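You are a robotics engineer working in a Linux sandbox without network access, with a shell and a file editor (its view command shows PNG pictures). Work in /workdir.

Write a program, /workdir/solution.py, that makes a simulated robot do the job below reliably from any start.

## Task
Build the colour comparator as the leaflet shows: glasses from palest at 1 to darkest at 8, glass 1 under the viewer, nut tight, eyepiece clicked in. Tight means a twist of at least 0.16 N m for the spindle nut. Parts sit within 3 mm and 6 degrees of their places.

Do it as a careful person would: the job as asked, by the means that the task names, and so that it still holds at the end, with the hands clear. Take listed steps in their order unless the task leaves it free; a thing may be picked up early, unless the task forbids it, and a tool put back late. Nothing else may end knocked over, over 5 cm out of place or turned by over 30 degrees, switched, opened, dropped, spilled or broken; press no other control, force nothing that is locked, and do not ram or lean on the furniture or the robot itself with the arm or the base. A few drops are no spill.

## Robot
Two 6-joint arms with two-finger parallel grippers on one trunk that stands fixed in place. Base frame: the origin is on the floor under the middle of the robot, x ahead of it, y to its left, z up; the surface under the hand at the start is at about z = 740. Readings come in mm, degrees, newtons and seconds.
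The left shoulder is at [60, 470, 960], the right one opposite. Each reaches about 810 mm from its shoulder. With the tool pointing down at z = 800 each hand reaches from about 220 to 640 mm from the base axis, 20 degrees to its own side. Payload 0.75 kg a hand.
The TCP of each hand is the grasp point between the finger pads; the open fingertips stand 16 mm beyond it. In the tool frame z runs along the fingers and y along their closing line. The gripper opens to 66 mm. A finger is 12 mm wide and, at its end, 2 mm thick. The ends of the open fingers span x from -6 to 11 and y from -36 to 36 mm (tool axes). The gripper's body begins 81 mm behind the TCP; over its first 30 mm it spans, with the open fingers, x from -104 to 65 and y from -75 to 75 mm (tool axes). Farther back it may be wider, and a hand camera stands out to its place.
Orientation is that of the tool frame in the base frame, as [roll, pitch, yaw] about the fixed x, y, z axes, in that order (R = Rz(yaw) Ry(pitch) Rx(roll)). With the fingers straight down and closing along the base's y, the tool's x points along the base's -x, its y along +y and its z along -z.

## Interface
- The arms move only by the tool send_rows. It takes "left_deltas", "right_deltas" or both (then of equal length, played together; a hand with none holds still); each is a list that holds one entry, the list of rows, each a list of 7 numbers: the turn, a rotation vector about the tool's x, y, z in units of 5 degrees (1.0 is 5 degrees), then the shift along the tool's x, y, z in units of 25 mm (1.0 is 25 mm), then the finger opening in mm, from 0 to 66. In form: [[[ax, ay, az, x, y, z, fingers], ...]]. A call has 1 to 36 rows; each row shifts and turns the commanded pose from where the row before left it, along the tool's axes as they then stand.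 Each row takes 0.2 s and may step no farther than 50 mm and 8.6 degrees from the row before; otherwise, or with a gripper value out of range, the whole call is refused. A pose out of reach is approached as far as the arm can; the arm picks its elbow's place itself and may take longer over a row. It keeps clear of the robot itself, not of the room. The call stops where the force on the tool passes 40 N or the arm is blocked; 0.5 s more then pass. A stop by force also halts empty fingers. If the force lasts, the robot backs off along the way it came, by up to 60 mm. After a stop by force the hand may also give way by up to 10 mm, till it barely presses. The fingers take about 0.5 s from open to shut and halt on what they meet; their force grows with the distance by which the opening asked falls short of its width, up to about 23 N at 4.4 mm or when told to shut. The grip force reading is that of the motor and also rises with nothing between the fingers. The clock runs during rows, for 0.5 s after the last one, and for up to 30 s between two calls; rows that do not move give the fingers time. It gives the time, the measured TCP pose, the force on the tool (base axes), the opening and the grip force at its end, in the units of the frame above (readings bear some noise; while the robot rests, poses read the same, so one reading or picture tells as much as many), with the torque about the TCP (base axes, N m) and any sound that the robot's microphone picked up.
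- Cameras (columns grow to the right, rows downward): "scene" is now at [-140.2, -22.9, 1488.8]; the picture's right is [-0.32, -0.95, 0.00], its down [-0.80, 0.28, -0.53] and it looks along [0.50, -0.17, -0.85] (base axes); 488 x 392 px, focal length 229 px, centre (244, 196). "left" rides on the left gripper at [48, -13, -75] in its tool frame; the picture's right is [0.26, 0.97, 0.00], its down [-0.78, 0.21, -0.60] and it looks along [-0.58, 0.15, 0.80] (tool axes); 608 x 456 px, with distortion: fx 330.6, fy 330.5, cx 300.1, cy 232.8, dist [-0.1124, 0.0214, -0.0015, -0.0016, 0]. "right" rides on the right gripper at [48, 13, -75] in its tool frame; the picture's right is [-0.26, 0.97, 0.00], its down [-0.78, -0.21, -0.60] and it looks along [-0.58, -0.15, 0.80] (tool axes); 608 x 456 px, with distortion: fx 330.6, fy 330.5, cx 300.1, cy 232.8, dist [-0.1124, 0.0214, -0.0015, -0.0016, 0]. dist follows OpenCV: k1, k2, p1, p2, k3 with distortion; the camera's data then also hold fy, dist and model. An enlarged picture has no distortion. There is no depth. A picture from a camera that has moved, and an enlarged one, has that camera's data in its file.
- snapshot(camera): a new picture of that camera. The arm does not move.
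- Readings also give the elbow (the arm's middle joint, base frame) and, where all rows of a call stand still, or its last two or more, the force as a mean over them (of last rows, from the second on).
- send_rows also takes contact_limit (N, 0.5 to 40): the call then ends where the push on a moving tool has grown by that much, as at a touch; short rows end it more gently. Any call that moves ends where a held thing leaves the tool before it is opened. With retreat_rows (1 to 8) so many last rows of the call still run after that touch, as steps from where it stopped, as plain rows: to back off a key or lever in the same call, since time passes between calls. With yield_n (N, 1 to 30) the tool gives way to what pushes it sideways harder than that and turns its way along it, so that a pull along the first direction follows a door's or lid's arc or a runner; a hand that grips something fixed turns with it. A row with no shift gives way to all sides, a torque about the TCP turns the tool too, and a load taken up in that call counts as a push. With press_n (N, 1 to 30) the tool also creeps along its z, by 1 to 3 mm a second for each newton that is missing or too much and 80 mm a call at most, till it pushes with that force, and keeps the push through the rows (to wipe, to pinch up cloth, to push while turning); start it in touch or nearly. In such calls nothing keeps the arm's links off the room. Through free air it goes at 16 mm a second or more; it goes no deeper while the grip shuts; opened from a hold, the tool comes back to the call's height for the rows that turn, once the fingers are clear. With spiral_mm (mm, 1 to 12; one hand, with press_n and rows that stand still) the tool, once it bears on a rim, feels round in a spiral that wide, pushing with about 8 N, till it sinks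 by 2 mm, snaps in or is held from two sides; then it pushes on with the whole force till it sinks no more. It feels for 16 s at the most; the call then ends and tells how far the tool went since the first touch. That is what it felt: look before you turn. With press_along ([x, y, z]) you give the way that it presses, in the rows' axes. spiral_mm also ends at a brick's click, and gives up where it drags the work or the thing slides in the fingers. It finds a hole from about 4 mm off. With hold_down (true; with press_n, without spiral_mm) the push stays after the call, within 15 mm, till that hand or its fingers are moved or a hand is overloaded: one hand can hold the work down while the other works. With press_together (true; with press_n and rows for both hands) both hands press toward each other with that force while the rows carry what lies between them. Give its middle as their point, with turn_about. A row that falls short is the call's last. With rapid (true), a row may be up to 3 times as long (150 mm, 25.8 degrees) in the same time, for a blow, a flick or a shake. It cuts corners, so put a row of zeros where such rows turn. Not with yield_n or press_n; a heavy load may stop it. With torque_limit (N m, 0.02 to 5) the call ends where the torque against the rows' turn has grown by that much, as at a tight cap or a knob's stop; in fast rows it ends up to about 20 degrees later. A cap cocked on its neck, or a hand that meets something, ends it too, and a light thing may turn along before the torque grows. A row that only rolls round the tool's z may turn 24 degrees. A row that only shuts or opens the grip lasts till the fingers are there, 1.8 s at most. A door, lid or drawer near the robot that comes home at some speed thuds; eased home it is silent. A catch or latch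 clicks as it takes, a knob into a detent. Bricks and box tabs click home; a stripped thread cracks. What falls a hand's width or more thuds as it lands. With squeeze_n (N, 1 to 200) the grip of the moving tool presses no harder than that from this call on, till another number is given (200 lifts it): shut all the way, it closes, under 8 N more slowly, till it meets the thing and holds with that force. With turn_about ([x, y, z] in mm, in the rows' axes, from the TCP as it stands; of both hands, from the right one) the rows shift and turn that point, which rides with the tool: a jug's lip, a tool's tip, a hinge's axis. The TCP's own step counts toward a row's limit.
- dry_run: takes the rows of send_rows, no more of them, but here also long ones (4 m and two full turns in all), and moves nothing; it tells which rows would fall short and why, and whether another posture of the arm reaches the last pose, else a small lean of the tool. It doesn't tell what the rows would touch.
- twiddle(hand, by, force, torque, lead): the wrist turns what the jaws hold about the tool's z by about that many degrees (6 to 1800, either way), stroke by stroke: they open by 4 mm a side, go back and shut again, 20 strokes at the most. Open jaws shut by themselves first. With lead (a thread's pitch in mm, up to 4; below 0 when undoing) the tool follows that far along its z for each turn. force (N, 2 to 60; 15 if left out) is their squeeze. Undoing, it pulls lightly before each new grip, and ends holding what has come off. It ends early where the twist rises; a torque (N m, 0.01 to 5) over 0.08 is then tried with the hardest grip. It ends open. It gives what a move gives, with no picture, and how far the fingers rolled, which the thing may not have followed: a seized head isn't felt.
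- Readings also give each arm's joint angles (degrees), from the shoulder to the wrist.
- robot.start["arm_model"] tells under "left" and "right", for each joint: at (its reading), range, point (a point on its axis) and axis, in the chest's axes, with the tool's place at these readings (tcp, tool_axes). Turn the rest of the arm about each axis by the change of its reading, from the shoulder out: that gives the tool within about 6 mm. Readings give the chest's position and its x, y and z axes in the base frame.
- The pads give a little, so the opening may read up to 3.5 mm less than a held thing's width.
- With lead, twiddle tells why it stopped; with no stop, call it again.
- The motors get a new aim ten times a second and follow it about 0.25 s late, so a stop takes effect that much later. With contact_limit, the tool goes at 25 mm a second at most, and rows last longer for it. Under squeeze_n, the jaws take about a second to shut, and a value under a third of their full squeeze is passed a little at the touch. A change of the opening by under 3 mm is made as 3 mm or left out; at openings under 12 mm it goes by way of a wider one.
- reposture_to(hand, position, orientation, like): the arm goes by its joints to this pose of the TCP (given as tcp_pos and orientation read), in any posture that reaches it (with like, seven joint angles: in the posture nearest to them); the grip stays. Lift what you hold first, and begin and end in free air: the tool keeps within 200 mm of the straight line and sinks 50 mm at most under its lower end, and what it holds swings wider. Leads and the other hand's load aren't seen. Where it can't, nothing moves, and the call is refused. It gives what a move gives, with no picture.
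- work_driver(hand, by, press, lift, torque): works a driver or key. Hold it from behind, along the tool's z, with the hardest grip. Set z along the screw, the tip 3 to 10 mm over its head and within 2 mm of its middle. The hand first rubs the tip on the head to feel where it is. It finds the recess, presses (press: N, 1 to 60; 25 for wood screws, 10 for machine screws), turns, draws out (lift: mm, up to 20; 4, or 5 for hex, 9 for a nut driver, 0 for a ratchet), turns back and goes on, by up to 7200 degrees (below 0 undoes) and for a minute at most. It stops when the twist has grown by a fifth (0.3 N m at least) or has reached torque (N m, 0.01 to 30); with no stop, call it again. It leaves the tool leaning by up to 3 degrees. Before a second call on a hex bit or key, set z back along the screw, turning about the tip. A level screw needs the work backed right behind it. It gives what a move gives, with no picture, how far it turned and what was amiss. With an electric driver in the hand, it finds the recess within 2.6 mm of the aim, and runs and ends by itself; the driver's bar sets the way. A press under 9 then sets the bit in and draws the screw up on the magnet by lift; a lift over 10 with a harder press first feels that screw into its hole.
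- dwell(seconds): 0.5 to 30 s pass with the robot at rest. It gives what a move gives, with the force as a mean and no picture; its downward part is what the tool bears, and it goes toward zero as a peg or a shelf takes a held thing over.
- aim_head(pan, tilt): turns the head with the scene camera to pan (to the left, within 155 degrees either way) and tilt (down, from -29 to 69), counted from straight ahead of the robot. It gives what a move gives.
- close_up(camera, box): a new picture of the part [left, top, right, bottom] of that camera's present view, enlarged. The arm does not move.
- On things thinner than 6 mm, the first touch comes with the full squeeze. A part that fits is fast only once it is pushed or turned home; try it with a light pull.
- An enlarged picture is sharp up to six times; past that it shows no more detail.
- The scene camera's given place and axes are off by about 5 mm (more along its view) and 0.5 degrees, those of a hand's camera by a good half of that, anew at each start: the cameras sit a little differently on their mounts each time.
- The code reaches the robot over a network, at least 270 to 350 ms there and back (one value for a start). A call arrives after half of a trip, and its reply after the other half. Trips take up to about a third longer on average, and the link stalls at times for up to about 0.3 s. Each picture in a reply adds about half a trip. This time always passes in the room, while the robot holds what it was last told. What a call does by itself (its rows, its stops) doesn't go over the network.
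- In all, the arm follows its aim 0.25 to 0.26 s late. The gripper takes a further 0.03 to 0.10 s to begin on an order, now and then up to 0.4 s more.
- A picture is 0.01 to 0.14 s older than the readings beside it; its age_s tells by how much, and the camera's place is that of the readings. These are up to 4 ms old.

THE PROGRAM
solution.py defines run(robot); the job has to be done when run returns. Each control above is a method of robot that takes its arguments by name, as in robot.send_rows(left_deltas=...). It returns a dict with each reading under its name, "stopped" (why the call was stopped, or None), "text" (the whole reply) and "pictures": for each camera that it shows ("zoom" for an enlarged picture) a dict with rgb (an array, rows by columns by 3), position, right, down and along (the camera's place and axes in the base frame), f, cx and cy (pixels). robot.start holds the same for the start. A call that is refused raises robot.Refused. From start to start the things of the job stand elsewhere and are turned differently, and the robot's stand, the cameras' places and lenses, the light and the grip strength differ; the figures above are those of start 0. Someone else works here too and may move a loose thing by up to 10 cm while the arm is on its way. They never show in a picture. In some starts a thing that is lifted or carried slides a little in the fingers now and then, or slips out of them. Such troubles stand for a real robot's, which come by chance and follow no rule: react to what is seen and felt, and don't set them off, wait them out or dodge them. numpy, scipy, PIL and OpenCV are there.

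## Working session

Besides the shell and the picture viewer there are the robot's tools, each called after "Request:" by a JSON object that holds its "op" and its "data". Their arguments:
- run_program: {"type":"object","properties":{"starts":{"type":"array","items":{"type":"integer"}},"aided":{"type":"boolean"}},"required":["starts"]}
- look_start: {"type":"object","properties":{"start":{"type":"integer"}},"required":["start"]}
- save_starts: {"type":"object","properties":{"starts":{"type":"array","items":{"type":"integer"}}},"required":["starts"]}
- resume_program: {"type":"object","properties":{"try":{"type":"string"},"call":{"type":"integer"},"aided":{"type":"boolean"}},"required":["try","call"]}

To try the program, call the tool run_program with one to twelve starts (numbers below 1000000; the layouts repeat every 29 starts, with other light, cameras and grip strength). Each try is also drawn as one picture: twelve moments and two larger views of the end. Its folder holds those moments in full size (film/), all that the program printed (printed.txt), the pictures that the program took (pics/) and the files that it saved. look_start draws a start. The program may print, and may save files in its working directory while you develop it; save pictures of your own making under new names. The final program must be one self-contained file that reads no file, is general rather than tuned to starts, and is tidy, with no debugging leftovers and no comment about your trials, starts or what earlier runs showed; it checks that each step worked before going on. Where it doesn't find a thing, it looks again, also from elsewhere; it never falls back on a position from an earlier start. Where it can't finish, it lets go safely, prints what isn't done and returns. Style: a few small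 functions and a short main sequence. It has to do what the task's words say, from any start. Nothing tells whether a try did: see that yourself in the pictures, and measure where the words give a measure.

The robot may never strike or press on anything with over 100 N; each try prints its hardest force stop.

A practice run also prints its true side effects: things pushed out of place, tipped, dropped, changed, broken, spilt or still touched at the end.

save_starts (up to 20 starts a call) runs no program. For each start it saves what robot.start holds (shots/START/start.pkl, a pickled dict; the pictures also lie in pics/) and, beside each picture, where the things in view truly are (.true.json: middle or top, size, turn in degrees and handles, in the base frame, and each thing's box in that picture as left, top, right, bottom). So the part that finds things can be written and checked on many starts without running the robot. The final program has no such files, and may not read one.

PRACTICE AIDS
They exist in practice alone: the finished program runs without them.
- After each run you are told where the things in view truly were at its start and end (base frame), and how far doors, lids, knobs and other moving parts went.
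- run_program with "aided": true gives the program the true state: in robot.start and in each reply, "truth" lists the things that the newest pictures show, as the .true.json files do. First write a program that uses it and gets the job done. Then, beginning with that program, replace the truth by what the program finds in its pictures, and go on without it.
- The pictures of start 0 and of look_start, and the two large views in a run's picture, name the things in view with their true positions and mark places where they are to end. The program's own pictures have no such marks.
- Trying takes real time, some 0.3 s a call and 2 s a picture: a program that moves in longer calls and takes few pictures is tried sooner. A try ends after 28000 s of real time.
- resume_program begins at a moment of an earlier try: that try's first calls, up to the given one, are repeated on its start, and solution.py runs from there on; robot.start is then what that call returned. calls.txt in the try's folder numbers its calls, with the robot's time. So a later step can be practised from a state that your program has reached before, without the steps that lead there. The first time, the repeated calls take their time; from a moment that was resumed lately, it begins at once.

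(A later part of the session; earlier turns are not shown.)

```bash
cd /workdir && ls && wc -l src/*.py
```

```text
__pycache__
an_c.py
an_j.py
an_j2.py
an_j3.py
an_k.py
an_l.py
an_s.py
calls.py
dev.py
dev2.py
dims.py
g_base.py
g_finger.py
g_parts.py
geo.py
montage.py
pics
runs
shots
solution.py
src
start0
tmp
vis.py
   11 src/00_head.py
  149 src/10_geometry.py
   67 src/15_parts.py
  130 src/20_arm.py
  141 src/30_view.py
   88 src/40_eye.py
   82 src/50_plan.py
  130 src/60_worker.py
   32 src/70_job.py
  830 total
```

```bash
cd /workdir && cat src/00_head.py src/10_geometry.py src/15_parts.py src/20_arm.py
```

```text
"""Builds the colour comparator with two soft arms, guided by model fits in the cameras' pictures."""
import functools
import itertools

import cv2
import numpy as np
from numpy.linalg import norm
from scipy.optimize import linear_sum_assignment
from scipy.spatial import ConvexHull
from scipy.spatial.transform import Rotation


# ---------------------------------------------------------------- poses and shapes

def pose(turn=np.eye(3), shift=(0, 0, 0)):
    matrix = np.eye(4)
    matrix[:3, :3], matrix[:3, 3] = turn, shift
    return matrix


def at(x=0, y=0, z=0, yaw=0):
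    return pose(turn_by([0, 0, yaw]), [x, y, z])


def inverse(T):
    return pose(T[:3, :3].T, -T[:3, :3].T @ T[:3, 3])


def apply(T, points):
    return np.asarray(points, float) @ T[:3, :3].T + T[:3, 3]


def turn_by(degrees):
    return cv2.Rodrigues(np.radians(np.asarray(degrees, float)))[0]


def turn_of(R):
    return Rotation.from_matrix(R[:3, :3]).as_rotvec(degrees=True)


def nudged(T, step):
    """T shifted by step[:3] and turned about its own origin by step[3:], both in outer axes."""
    return pose(turn_by(step[3:]) @ T[:3, :3], T[:3, 3] + step[:3])


def gap(goal, T):
    """The step with which nudged() takes T to goal."""
    return np.r_[goal[:3, 3] - T[:3, 3], turn_of(goal[:3, :3] @ T[:3, :3].T)]


def slopes(function, x):
    """How the pose that a function gives changes with each of its arguments."""
    T = function(x)
    return np.array([gap(function(x + 0.01 * axis), T) for axis in np.eye(len(x))]).T * 100


def yaw_of(T):
    return np.degrees(np.arctan2(T[1, 0], T[0, 0]))


def tilt_of(T):
    return np.degrees(np.arccos(np.clip(T[2, 2], -1, 1)))


def wrap(degrees):
    return (degrees + 180) % 360 - 180


def unit(vectors):
    return vectors / (norm(vectors, axis=-1, keepdims=True) + 1e-12)


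class Solid:
    """A convex body, given by its corners."""

    def __init__(self, corners):
        self.corners = np.array(corners, float)
        self.faces = np.unique(ConvexHull(self.corners).equations.round(4), axis=0)
        self.middle = self.corners.mean(0)
        self.radius = norm(self.corners - self.middle, axis=1).max()

    def clearance(self, points):
        return (points @ self.faces[:, :3].T + self.faces[:, 3]).max(1)

    def hides(self, points, eye, margin):
        """Which of the points the body, grown by the margin, hides from the eye."""
        start = points @ self.faces[:, :3].T + self.faces[:, 3] - margin
        slope = (eye - points) @ self.faces[:, :3].T
        cut = -start / np.where(np.abs(slope) < 1e-9, 1e-9, slope)
        enter = np.where(slope < 0, cut, 0).max(1)
        leave = np.where(slope < 0, 1, cut).min(1)
        return np.maximum(enter, 0) < np.minimum(leave, 1)


class Shape:
    """The edges by which a part is seen and the solids which it fills; z is its axis."""

    def __init__(self):
        self.points, self.ways, self.inward = np.zeros((3, 0, 3))
        self.rounds, self.solids = [], []

    def add(self, points, ways, inward=None):
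        self.points = np.vstack([self.points, points])
        self.ways = np.vstack([self.ways, ways])
        self.inward = np.vstack([self.inward, 0 * points if inward is None else inward])
        return self

    def ring(self, r, z, x=0, y=0, sunk=False):
        """A circular edge; of one sunk in a hole only the half far from the eye is used."""
        a = np.linspace(0, 2 * np.pi, int(16 + 1.6 * r), endpoint=False)
        out = np.c_[np.cos(a), np.sin(a), 0 * a]
        return self.add(out * r + [x, y, z], np.cross([0, 0, 1], out), -out if sunk else None)

    def line(self, a, b):
        return self.add(*line_samples(np.array(a, float), np.array(b, float)))

    def drum(self, r, z0, z1, x=0, y=0, rims=(0, 1), sides=True, bevel=0.0):
        """An upright cylinder."""
        a = np.linspace(0, 2 * np.pi, 24, endpoint=False)
        self.solids.append(Solid([[x + r * np.cos(t), y + r * np.sin(t), z] for t in a for z in (z0 + bevel, z1 - bevel)]))
        for rim in rims:
            self.ring(r, (z0 + bevel, z1 - bevel)[rim], x, y)
            if bevel:
                self.ring(r - bevel, (z0, z1)[rim], x, y)
        if sides:
            self.rounds.append((r, z0 + bevel, z1 - bevel, x, y))
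        return self

    def block(self, x, y, z, edges=True):
        corners = np.array(list(itertools.product(x, y, z)), float)
        self.solids.append(Solid(corners))
        for a, b in itertools.combinations(corners, 2):
            if edges and np.count_nonzero(a - b) == 1:
                self.line(a, b)
        return self

    def outline(self, eye):
        """Points and directions of the edges that show to an eye, all in the part's frame."""
        points, ways = [self.points], [self.ways]
        for r, z0, z1, x, y in self.rounds:
            bearing = np.arctan2(eye[1] - y, eye[0] - x)
            spread = np.arccos(min(1, r / np.hypot(eye[0] - x, eye[1] - y)))
            for a in (bearing - spread, bearing + spread) if spread > 0.3 else ():
                foot = np.array([x + r * np.cos(a), y + r * np.sin(a), z0])
                more = line_samples(foot, foot + [0, 0, z1 - z0])
                points.append(more[0]), ways.append(more[1])
        points, ways = np.vstack(points), np.vstack(ways)
        hidden = np.zeros(len(points), bool)
        for solid in self.solids:
            hidden |= solid.hides(points, eye, -0.3)
        sunk = np.flatnonzero(self.inward.any(1))
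        hidden[sunk] = np.sum(self.inward[sunk] * (eye - points[sunk]), axis=1) < 0
        return points[~hidden], ways[~hidden]


def line_samples(a, b):
    count = int(5 + norm(b - a) / 4)
    share = (np.arange(count)[:, None] + 0.5) / count
    return a + share * (b - a), np.tile(unit(b - a), (count, 1))



# ---------------------------------------------------------------- the parts, in millimetres from the middle of their foot

TABLE = 740
GLASSES = ["white", "cream", "yellow", "gold", "orange", "red", "brown", "black"]
CUPS = [at(yaw=-45 * k) @ at(42, 0, 4.85) for k in range(8)]


def base_shape():
    shape = Shape().block((-105, 105), (-66, 66), (0, 34))
    shape.drum(12, 34, 44, -40, rims=[1]).drum(4, 44, 87, -40, rims=[]).ring(2.8, 88, -40)
    shape.drum(4, 34, 102.5, 88, rims=[]).ring(2.5, 104, 88)
    return shape.ring(16.2, 34, 2).ring(17.2, 34, 52)


def wheel_shape():
    shape = Shape().drum(58, 0, 4, rims=[1], sides=False).drum(12, 4, 19, rims=[1]).ring(4.4, 19)
    for cup in CUPS:
        shape.drum(13.55, 4, 10.6, *cup[:2, 3], rims=[1], sides=False).ring(7.5, 4.85, *cup[:2, 3], sunk=True)
    return shape


def cover_shape():
    shape = Shape().drum(56, 1.1, 3.1, rims=[1], sides=False).drum(13.1, 5.8, 15.4)
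    return shape.ring(56, 1.2)


class Part:
    """A part and its pose. It is gripped with the fingertips at the height grip, where it is 2 * radius wide."""

    def __init__(self, name, shape, radius, grip, turns=24):
        self.name, self.shape, self.radius, self.grip = name, shape, radius, grip
        self.corners = np.vstack([solid.corners for solid in shape.solids])
        self.height, self.span = self.corners[:, 2].max(), norm(self.corners[:, :2], axis=1).max()
        self.spins = np.array([at(yaw=360 * k / turns) for k in range(turns)])
        self.pose = None


def make_parts():
    parts = [Part("base", base_shape(), 12, 35.5),
             Part("filter", Shape().drum(15, 0, 13, bevel=0.8), 15, 5.5),
             Part("wheel", wheel_shape(), 12, 8),
             Part("cover", cover_shape(), 13, 6),
             Part("nut", Shape().drum(13.8, 3.7, 15).drum(8.6, 0, 3.7, sides=False, rims=[0]).ring(4.85, 15), 14, 5.5),
             Part("cell", Shape().drum(16.5, 0, 75, bevel=0.8).ring(16.5, 72), 16.5, 58),
             Part("shield", Shape().drum(20.5, 0, 70, bevel=0.6).ring(17.1, 70), 20.5, 52),
             Part("viewer", Shape().block((-55.5, 55.5), (-25.8, 25.8), (0, 26)).ring(12.3, 26, -6.5), 26, 11, turns=2),
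             Part("eyepiece", Shape().drum(10.9, 0.6, 10.6, rims=[0]).drum(13.8, 10.6, 32.8, rims=[0]).drum(15, 32.8, 41), 14, 19)]
    parts += [Part(name, Shape().drum(10, 0, 14, bevel=0.8), 10, 5.5) for name in GLASSES]
    return {part.name: part for part in parts}


def finger_solids(opening):
    """The two fingers in the tool frame."""
    sections = [(16, -2.2, 7.8, 0, 1.5), (-25, -15.1, 16.7, 3.2, 18.5), (-43, -21, 30, 4.5, 22), (-60, -25, 30, 5, 23)]
    return [Solid([(x, side * (opening / 2 + y), z) for z, *edges in pair for x in edges[:2] for y in edges[2:]])
            for side in (1, -1) for pair in itertools.pairwise(sections)]


def fingertip_shape(opening):
    shape = Shape()
    for side in (1, -1):
        corners = np.array([(-12, 2.4, -15), (-2.2, 0, 16), (7.8, 0, 16), (7.8, 1.45, 16), (14.5, 14.4, -15)])
        corners = (corners + [0, opening / 2, 0]) * [1, side, 1]
        shape.line(*corners[:2]).line(*corners[1:3]).line(*corners[3:])
    return shape


# ---------------------------------------------------------------- the arms

DOWN = np.diag([-1.0, 1, -1])
AXES = np.eye(3)[[2, 1, 1, 2, 1, 2]]
LINKS = np.array([[0, 0, 0], [59.55, 0, 300], [0, 0, 0], [0, 0, 300], [0, 0, 0], [0, 0, 199.75]])
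JOINT_RANGE = np.array([[-150, -60, 30, -110, 15, -165], [150, 66, 165, 110, 120, 165]])
SAG = np.array([0, -0.25, -0.1, 0, 0, 0])
FRICTION = np.array([0.08, 0.85, 0.2, 0.1, 0.1, 0.1])


def forward(shoulder, joints):
    R, place = np.eye(3), np.array(shoulder, float)
    for axis, angle, link in zip(AXES, joints, LINKS):
        R = R @ turn_by(axis * angle)
        place = place + R @ link
    return pose(R, place)


def backward(shoulder, T):
    """The joint angles for one hand pose or for many; out of reach, the arm comes out all but stretched."""
    x, y, z = np.moveaxis(T[..., :3, 3] - LINKS[5, 2] * T[..., :3, 2] - shoulder, -1, 0)
    upper, fore, crank = norm(LINKS[1]), LINKS[3, 2], np.arctan2(LINKS[1, 0], LINKS[1, 2])
    bend = np.arccos(np.clip((x * x + y * y + z * z - upper ** 2 - fore ** 2) / (2 * upper * fore), -1, 0.98))
    lift = np.arctan2(np.hypot(x, y), z) - np.arctan2(fore * np.sin(bend), upper + fore * np.cos(bend))
    R = Rotation.from_euler("ZY", np.stack([np.arctan2(y, x), lift + bend], -1)).inv().as_matrix() @ T[..., :3, :3]
    wrist = np.arctan2(R[..., 1, 2], R[..., 0, 2]), np.arccos(R[..., 2, 2].clip(-1, 1)), np.arctan2(R[..., 2, 1], -R[..., 2, 0])
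    return np.degrees(np.stack([np.arctan2(y, x), lift - crank, bend + crank, *wrist], -1))


class Arm:
    """One arm, moved by its true pose: it allows for the joints' friction and for their errors of reading."""

    def __init__(self, robot, side):
        self.robot, self.side = robot, side
        model = robot.start["arm_model"][side]
        self.shoulder = np.array(model["point"][1]) + robot.start["chest position"]
        self.read(robot.start)
        self.opening, self.aim, self.way = 66, self.joints + SAG, np.zeros(6)
        self.offsets = np.zeros(6)

    def read(self, reply):
        turn = Rotation.from_euler("xyz", reply[self.side + "_orientation"], degrees=True).as_matrix()
        self.joints = backward(self.shoulder, pose(turn, reply[self.side + "_tcp_pos"]))
        self.width = reply[self.side + "_width"]
        return reply

    @property
    def hand(self):
        return forward(self.shoulder, self.joints + self.offsets)

    def strain(self, T):
        """How awkward hand poses are for the arm; infinite where they are out of its reach."""
        joints = backward(self.shoulder, T)
        room = np.minimum(joints - JOINT_RANGE[0], JOINT_RANGE[1] - joints)
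        cost = np.maximum(0, 1 - room / [10, 10, 25, 30, 20, 90]) ** 2 @ [1, 1, 2.5, 1, 1.5, 1]
        return np.where(room.min(-1) > 0, cost, np.inf)

    def send(self, aims, **options):
        """Plays joint aims as rows; gives the last reply."""
        for first in range(0, len(aims), 36):
            poses = [forward(self.shoulder, aim) for aim in [self.aim, *aims[first:first + 36]]]
            steps = [inverse(a) @ b for a, b in zip(poses, poses[1:])]
            rows = [[*(turn_of(step) / 5).tolist(), *(step[:3, 3] / 25).tolist(), self.opening] for step in steps]
            reply = self.read(self.robot.send_rows(**{self.side + "_deltas": [rows]}, **options))
            self.aim = aims[first:first + 36][-1]
            if reply["stopped"]:
                self.aim = self.joints + SAG
                break
        return reply

    def follow(self, path, rest=0, touching=False):
        """Goes through true joint angles, each joint aimed ahead by its friction, and then rests for some rows."""
        path, aims = np.array([self.joints, *(np.array(path) - self.offsets)]), []
        idle = np.ptp(path, axis=0) < [1e-6, 0.3, -1, -1, -1, -1]
        for here, there in zip(path, path[1:]):
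            way = np.where(np.abs(there - here) > 0.02, np.sign(there - here), self.way) * ~idle
            if way[1] != self.way[1]:
                aims.append(here + SAG + way * FRICTION)
            aims.append(there + SAG + way * FRICTION)
            self.way = way
        stopped = self.send(self.spaced(aims) + aims[-1:] * rest)["stopped"]
        if not touching and not stopped:
            self.aim = self.joints + SAG + self.way * FRICTION
        return not stopped

    def spaced(self, aims):
        """The same aims, with more between those that are too far apart for a row."""
        rows = []
        for a, b in zip([self.aim, *aims], aims):
            step = gap(forward(self.shoulder, b), forward(self.shoulder, a))
            rows += list(np.linspace(a, b, 2 + int(max(norm(step[:3]) / 45, norm(step[3:]) / 8)))[1:])
        return rows

    def line(self, start, goal, stride):
        """Joint angles along a straight line; the hand turns as the joints would take it."""
        a, b = backward(self.shoulder, start), backward(self.shoulder, goal)
        count = 1 + int(max(norm(goal[:3, 3] - start[:3, 3]) / stride, np.abs(b - a).max() / 7.5))
        return [backward(self.shoulder, pose(forward(self.shoulder, a + share * (b - a))[:3, :3],
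                                             start[:3, 3] + share * (goal - start)[:3, 3]))
                for share in np.arange(1, count + 1) / count]

    def move(self, *goals, stride=36, rest=1, touching=False):
        legs = zip([self.hand, *goals], goals)
        return self.follow([joints for a, b in legs for joints in self.line(a, b, stride)], rest, touching)

    def correct(self, goal, touching=False):
        """A short step to the goal. The two coarse joints at the shoulder rest, if that tilts the hand only a little."""
        joints, weights = self.joints + self.offsets, np.array([10, 10, 10, 1, 1, 1])
        J = weights[:, None] * slopes(lambda q: forward(self.shoulder, q), joints)
        error = weights * gap(goal, self.hand)
        for moving in ([0, 0, 1, 1, 1, 1], [1, 0, 1, 1, 1, 1], [0, 1, 1, 1, 1, 1], [1] * 6):
            step = np.linalg.lstsq(J * moving, error, rcond=None)[0]
            if norm(J @ step - error) < 1.2:
                break
        return self.follow([joints + step], 0, touching)

    def settle(self, goal, level=0.6, height=1.2):
        """Corrects the hand's place till it lies within these distances of the goal; tells whether it came near."""
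        for _ in range(6):
            error = gap(goal, self.hand)
            if norm(error[:2]) < level and abs(error[2]) < height and norm(error[3:]) < 1.2:
                break
            self.correct(goal)
        return norm(gap(goal, self.hand)[:3]) < 2 + height + level

    def grip(self, opening, **options):
        self.opening = float(np.clip(opening, 0, 66))
        self.send([self.aim], **options)
```

```bash
cd /workdir && cat src/30_view.py src/40_eye.py src/50_plan.py
```

```text
# ---------------------------------------------------------------- fitting shapes to pictures

def camera_pose(picture):
    axes = np.array([picture["right"], picture["down"], picture["along"]]).T
    return pose(Rotation.from_matrix(axes).as_matrix(), picture["position"])


class View:
    """An undistorted picture, the pose of its camera and the bodies that may hide things in it."""

    def __init__(self, picture, camera, screens=()):
        self.rgb, self.f = picture["rgb"], picture["f"]
        self.centre = np.array([picture["cx"], picture["cy"]]) - 0.5
        self.size = np.array(self.rgb.shape[1::-1])
        self.camera, self.screens = camera, list(screens)
        self.tone = cv2.GaussianBlur(np.sqrt(self.rgb.astype(np.float32) + 4), (0, 0), 0.8)
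        self.fields = {}

    def pixels(self, points):
        local = apply(inverse(self.camera), points)
        return self.f * local[..., :2] / np.maximum(local[..., 2:], 1) + self.centre

    def on_plane(self, pixels, z):
        rays = np.c_[(np.atleast_2d(pixels) - self.centre) / self.f, np.ones(len(np.atleast_2d(pixels)))]
        rays, eye = rays @ self.camera[:3, :3].T, self.camera[:3, 3]
        return eye + rays * (z - eye[2]) / rays[:, 2:]

    def scale(self, T):
        """Pixels to the millimetre at that place."""
        return self.f / max(20, apply(inverse(self.camera), T[:3, 3])[2])

    def shows(self, points):
        pixels = self.pixels(points)
        seen = np.all((pixels > 3) & (pixels < self.size - 4), axis=1)
        for solid, T in self.screens:
            back = inverse(T)
            if seen.any():
                seen[seen] = ~solid.hides(apply(back, points[seen]), apply(back, self.camera[:3, 3]), 0.7)
        return seen

    def outline(self, shape, T):
        """The part's edge points that should show: their places, pixels and normals in the picture."""
        points, ways = shape.outline(apply(inverse(T), self.camera[:3, 3]))
        points, ways = apply(T, points), ways @ T[:3, :3].T
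        seen = self.shows(points)
        points, ways = points[seen], ways[seen]
        pixels = self.pixels(points)
        along = unit(self.pixels(points + 0.01 * ways) - pixels)
        return points, pixels, along[:, ::-1] * [1, -1]

    def field(self, shrink):
        """Each pixel's edge direction as a doubled angle, of length 1 at any clear edge."""
        if shrink not in self.fields:
            small = cv2.resize(self.tone, None, fx=1 / shrink, fy=1 / shrink, interpolation=cv2.INTER_AREA)
            dx, dy = (cv2.Sobel(small, -1, i, 1 - i) / 8 for i in (1, 0))
            xx, yy, xy = (cv2.GaussianBlur((a * b).sum(2), (0, 0), 0.8) for a, b in ((dx, dx), (dy, dy), (dx, dy)))
            self.fields[shrink] = np.dstack([xx - yy, 2 * xy]) / (xx + yy + 0.06)[..., None]
        return self.fields[shrink]

    def search(self, shape, starts, reach, step, keep=3):
        """The poses, shifted level by up to reach from one of the starts, whose outlines match best."""
        line = np.arange(-(reach // step), reach // step + 1) * step
        shifts = np.array([(x, y, 0) for x in line for y in line if np.hypot(x, y) <= reach + 1e-6])
        shrink = max(1, round(step * self.scale(starts[0]) / 1.5))
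        field, found = self.field(shrink), []
        for T in starts:
            points, _, normals = self.outline(shape, T)
            if len(points) < 12:
                continue
            some = np.linspace(0, len(points) - 1, min(len(points), 130)).astype(int)
            doubled = np.c_[normals[some, 0] ** 2 - normals[some, 1] ** 2, 2 * normals[some].prod(1)]
            spots = ((self.pixels(points[some] + shifts[:, None]) + 0.5) / shrink - 0.5).astype(np.float32)
            scores = np.einsum("knc,nc->k", cv2.remap(field, spots, None, cv2.INTER_LINEAR), doubled) / len(some)
            for _ in range(keep):
                best = scores.argmax()
                found.append((scores[best], at(*shifts[best]) @ T))
                scores[norm(shifts - shifts[best], axis=1) < 2.1 * step] = -1
        return [T for _, T in sorted(found, key=lambda item: -item[0])[:keep]]

    def edges(self, pixels, normals, reach):
        """How far along each normal the likeliest edge lies, and whether there is one."""
        steps = np.arange(-reach - 2, reach + 2.01, 0.5)
        spots = pixels[:, None] + steps[:, None] * normals[:, None]
        aside = normals[:, None, ::-1] * [1, -1]
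        profile = sum(cv2.remap(self.tone, (spots + k * aside).astype(np.float32), None, cv2.INTER_CUBIC,
                                borderMode=cv2.BORDER_REPLICATE) for k in (-1.5, 0, 1.5)) / 3
        slope = norm(profile[:, 2:] - profile[:, :-2], axis=2)
        before, here, after = slope[:, :-2], slope[:, 1:-1], slope[:, 2:]
        steps = steps[2:-2]
        peaks = (here >= before) & (here > after) & (here > 0.09) & (here > 0.12 * here.max(1, keepdims=True))
        worth = peaks * np.sqrt(here) * np.exp(-0.5 * (steps / (0.6 * reach)) ** 2)
        best = np.arange(len(pixels)), worth.argmax(1)
        bend = np.minimum(before[best] - 2 * here[best] + after[best], -1e-6)
        return steps[best[1]] + 0.25 * (before[best] - after[best]) / bend, worth.max(1) > 0

    def refine(self, shape, T, expected, spread, reach):
        """Pulls the outline onto the picture's edges; spread is the covariance about the expected pose.

        Gives the pose, the share of the outline that lies on edges, and the picture's information matrix."""
        stiffness, scale = np.linalg.inv(spread), self.scale(T)
        finest = max(1.5, 0.3 * scale)
        share, information = 0, np.zeros((6, 6))
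        for span in np.geomspace(max(reach * scale, finest), finest, 5).tolist() + [finest]:
            points, pixels, normals = self.outline(shape, T)
            if len(points) < 12:
                return T, 0, np.zeros((6, 6))
            offsets, found = self.edges(pixels, normals, span)
            pull = np.stack([np.sum((self.pixels(points + 0.01 * axis) - pixels) * normals, 1) * 100
                             for axis in np.eye(3)], 1)
            J = np.c_[pull, np.radians(np.cross(points - T[:3, 3], pull))]
            step, drift = np.zeros(6), gap(expected, T)
            for _ in range(5):
                weights = found / (1 + ((offsets - J @ step) / (0.3 * span)) ** 2) / (0.5 * span + 0.5) ** 2
                information = (J.T * weights) @ J
                step = np.linalg.solve(information + stiffness, (J.T * weights) @ offsets + stiffness @ drift)
            T, share = nudged(T, step), np.mean(found & (np.abs(offsets - J @ step) < 0.55 * finest))
        return T, share, information

    def fit(self, shape, expected, spread):
        """Searches round the expected pose, as far as the spread allows; gives what refine() gives for the best match."""
        deviation = np.sqrt(np.diag(spread))
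        reach = 1.5 + 3 * deviation[:2].max()
        step = np.clip(reach / 7, 0.8, 3)
        blur = deviation[2:] * np.r_[0.5, np.radians(norm(shape.points, axis=1).mean()) * np.array([0.7, 0.7, 1.5])]
        draws = np.random.default_rng(0).multivariate_normal(np.zeros(6), spread, min(80, int(np.prod(1 + 2 * blur / step))))
        starts = [expected] + [nudged(expected, draw * [0, 0, 1, 1, 1, 1]) for draw in draws[1:]]
        tries = [self.refine(shape, T, expected, spread, 1.5 * step)
                 for T in self.search(shape, starts, reach, step, 3 + len(starts) // 12)]

        def merit(found):
            change = gap(found[0], expected)
            return found[1] - 0.01 * change @ np.linalg.solve(spread, change)

        return max(tries, key=merit, default=(expected, 0, np.zeros((6, 6))))

    def colour(self, points):
        """The median colour at those of the points that show, or None."""
        pixels = self.pixels(points[self.shows(points)]).round().astype(int)
        return np.median(self.rgb[pixels[:, 1], pixels[:, 0]], axis=0) if len(pixels) > 3 else None



# ---------------------------------------------------------------- the hands' cameras

def variances(*deviations):
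    return np.diag(np.square(np.hstack(deviations), dtype=float))


class Eye:
    """A hand's camera, with a Kalman filter over the joints' errors, the camera's mount and the part last seen."""

    def __init__(self, robot, arm):
        self.robot, self.arm = robot, arm
        self.lens = robot.start["pictures"][arm.side]
        self.mount = self.given_mount = inverse(arm.hand) @ camera_pose(self.lens)
        self.restart()

    def restart(self):
        """Forgets all; of the joints' errors it is only known that they shift the fingertips little."""
        arm = self.arm
        arm.offsets, self.mount, self.target, self.joints = np.zeros(6), self.given_mount, None, arm.joints
        usual = backward(arm.shoulder, pose(DOWN, [400, 0.4 * arm.shoulder[1], 880]))
        shift = slopes(lambda q: forward(arm.shoulder, q), usual)[:3] / 5
        self.spread = variances(np.ones(6), [3.5] * 3, [0.35] * 3, np.ones(6))
        self.spread[:6, :6] = np.linalg.inv(np.linalg.inv(variances(1.5, 1.5, 1.5, 3, 2, 3.5)) + shift.T @ shift)

    def box_round(self, points):
        """The part of the picture that holds these points."""
        local = apply(inverse(self.arm.hand @ self.mount), points)
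        rays = np.clip(local[:, :2] / np.maximum(local[:, 2:], 10), -1.2, 1.2)
        rays *= 1 + self.lens["dist"][0] * np.sum(rays ** 2, axis=1, keepdims=True)
        size = np.array(self.lens["rgb"].shape[1::-1])
        pixels = np.clip(self.lens["f"] * rays + [self.lens["cx"], self.lens["cy"]], 0, size)
        half = size / 2 * np.clip(((np.ptp(pixels, axis=0) + 50) / size).max(), 0.2, 1)
        middle = np.clip((pixels.min(0) + pixels.max(0)) / 2, half, size - half)
        return np.r_[middle - half, middle + half].round().astype(int).tolist()

    def view(self, points, screens=()):
        """A close-up of these points, with the fingers and the given bodies as things that may hide them."""
        arm = self.arm
        picture = self.robot.close_up(camera=arm.side, box=self.box_round(points))["pictures"]["zoom"]
        arm.joints = backward(arm.shoulder, camera_pose(picture) @ inverse(self.given_mount))
        fingers = [(solid, arm.hand) for solid in finger_solids(arm.width)]
        return View(picture, arm.hand @ self.mount, fingers + list(screens))

    def find_fingertips(self):
        """Learns from the open fingers how the camera sits on the hand."""
        shape = fingertip_shape(self.arm.width)
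        view = self.view(apply(self.arm.hand, 1.4 * shape.points))
        view.camera, view.screens = self.mount, []
        T, share, information = view.fit(shape, np.eye(4), self.spread[6:12, 6:12])
        if share > 0.75:
            self.mount = inverse(T) @ self.mount
            self.spread[6:12, 6:12] = np.linalg.inv(np.linalg.inv(self.spread[6:12, 6:12]) + information)
            self.spread[6:9, 6:9] += variances([0.3] * 3)
        return share > 0.75

    def attend(self, part, doubt):
        """Takes the part as the filter's target, whose pose is known with the covariance doubt."""
        self.target = part
        self.spread[12:], self.spread[:, 12:] = 0, 0
        self.spread[12:, 12:] = doubt

    def observe(self, view, least=0.6):
        """Fits the target in the view and, if enough of its outline is found, corrects the filter."""
        arm, part = self.arm, self.target
        self.spread[:6, :6] += variances(np.abs(arm.joints - self.joints) * [0.002, 0.005, 0.005, 0.003, 0.003, 0.001])
        self.joints = arm.joints

        def seeming(change):
            camera = forward(arm.shoulder, arm.joints + arm.offsets + change[:6]) @ nudged(np.eye(4), change[6:12])
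            return view.camera @ inverse(camera @ self.mount) @ nudged(part.pose, change[12:])

        H = slopes(seeming, np.zeros(18))
        ray = (part.pose - view.camera)[:3, 3] * (0.002 + 0.1 / part.span)
        spread = H @ self.spread @ H.T + variances([0.2] * 3, [0.1 + 10 / part.span] * 3)
        spread[:3, :3] += np.outer(ray, ray)
        T, share, information = view.fit(part.shape, part.pose, spread)
        if share < least:
            return False
        gain = self.spread @ H.T @ np.linalg.inv(spread)
        change = gain @ gap(T, part.pose)
        self.spread -= gain @ (spread - np.linalg.inv(np.linalg.inv(spread) + information)) @ gain.T
        arm.offsets = arm.offsets + change[:6]
        self.mount = nudged(np.eye(4), change[6:12]) @ self.mount
        part.pose = nudged(part.pose, change[12:])
        view.camera = arm.hand @ self.mount
        return True


# ---------------------------------------------------------------- room to move

def surface(corners, spacing):
    """Points over the sides and ends of a body whose corners come in the order of itertools.product."""
    box = np.array(corners, float).reshape(2, 2, 2, 3)
    counts = [2 + int(norm(np.diff(box, axis=axis), axis=-1).max() / spacing) for axis in range(3)]
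    shares = np.array(list(itertools.product(*(np.linspace(0, 1, count) for count in counts))))
    shares = shares[np.any((shares == 0) | (shares == 1), axis=1)]
    u, v, w = (np.c_[1 - share, share] for share in shares.T)
    return np.einsum("ni,nj,nk,ijkc->nc", u, v, w, box)


@functools.cache
def hand_points(opening):
    """Points on the fingers, the gripper's body, its cameras and the wrist, in the tool frame."""
    fingers = [surface(solid.corners, 7) for solid in finger_solids(opening)]
    boxes = [((-25, 30), (-23 - opening / 2, 23 + opening / 2), (-81, -60)), ((-22, 22), (-75, 75), (-115, -81)),
             ((38, 65), (-25, 25), (-97, -72)), ((-104, -40), (-22, 22), (-150, -103)), ((-45, 45), (-45, 45), (-245, -115))]
    return np.vstack(fingers + [surface(list(itertools.product(*box)), 12) for box in boxes])


class Relief:
    """How high the parts stand over each spot of the table, when they are widened by a margin."""

    def __init__(self, parts, margin):
        self.tops = np.full((700, 1400), TABLE, np.float32)
        bodies = [apply(part.pose, solid.corners) for part in parts for solid in part.shape.solids]
        for corners in sorted(bodies, key=lambda body: body[:, 2].max()):
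            cv2.fillConvexPoly(self.tops, cv2.convexHull(np.stack(self.cells(corners)[::-1], 1)), corners[:, 2].max())
        self.tops = cv2.dilate(self.tops, cv2.getStructuringElement(cv2.MORPH_ELLIPSE, (2 * margin + 1,) * 2))

    def cells(self, points):
        return tuple(np.clip(points[:, :2].round() + [-150, 700], 0, np.array(self.tops.shape) - 1).astype(np.int32).T)

    def clearance(self, points):
        return (points[:, 2] - self.tops[self.cells(points)]).min()


def grasp_of(part, lean):
    """The hand's pose in the part's frame, leaning about the fingers' closing line."""
    rise = 3 * np.cos(np.radians(lean)) + 5 * abs(np.sin(np.radians(lean)))
    return at(z=part.grip + rise) @ pose(turn_by([0, -lean, 0]) @ DOWN) @ at(-2.8, 0, -13)


def headroom(part):
    """How far above its grasp the hand waits to look at the part."""
    return min(part.height - part.grip, 20) + 26


class Room:
    """The table as the hand meets it while it deals with one part."""

    def __init__(self, parts, part):
        self.part, self.points = part, hand_points(opening_for(part))
        others = [other for other in parts.values() if other is not part and other.pose is not None]
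        self.tight, self.roomy = Relief(others, 3), Relief(others, 10)

    def best_hand(self, arm, place, grasp, spins=None, slack=0):
        """The cost and the pose of the handiest of the grasps, turned about its axis, of the part at this place."""
        hands = place @ (self.part.spins if spins is None else spins) @ grasp
        costs = np.maximum(arm.strain(hands), arm.strain(at(z=headroom(self.part)) @ hands)) + 6 * (1 + hands[:, 2, 2])
        best = np.inf, None
        for k in np.argsort(costs):
            if costs[k] >= best[0]:
                break
            points = apply(hands[k], self.points) + [0, 0, slack]
            if abs(hands[k, 2, 1]) < 0.15 and self.tight.clearance(points) > 1:
                cost = costs[k] + 2 * (self.roomy.clearance(points) < 1) + max(0, points[:, 0].max() - 640) / 8
                best = min(best, (cost, hands[k]), key=lambda option: option[0])
        return best

    def free_spots(self):
        """Places on the table where the part can stand clear of all others."""
        rim = apply(at(), [[r * np.cos(a), r * np.sin(a), 0] for r in np.linspace(0, self.part.span + 14, 6) for a in np.arange(0, 6.3, 0.2)])
        spots = [at(x, y, TABLE) for x in np.arange(275 + self.part.span, 610 - self.part.span, 35) for y in range(-455, 456, 35)]
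        return [spot for spot in spots if self.roomy.clearance(apply(spot, rim)) > -1]


def opening_for(part):
    return min(66, round(2 * part.radius + 11))
```

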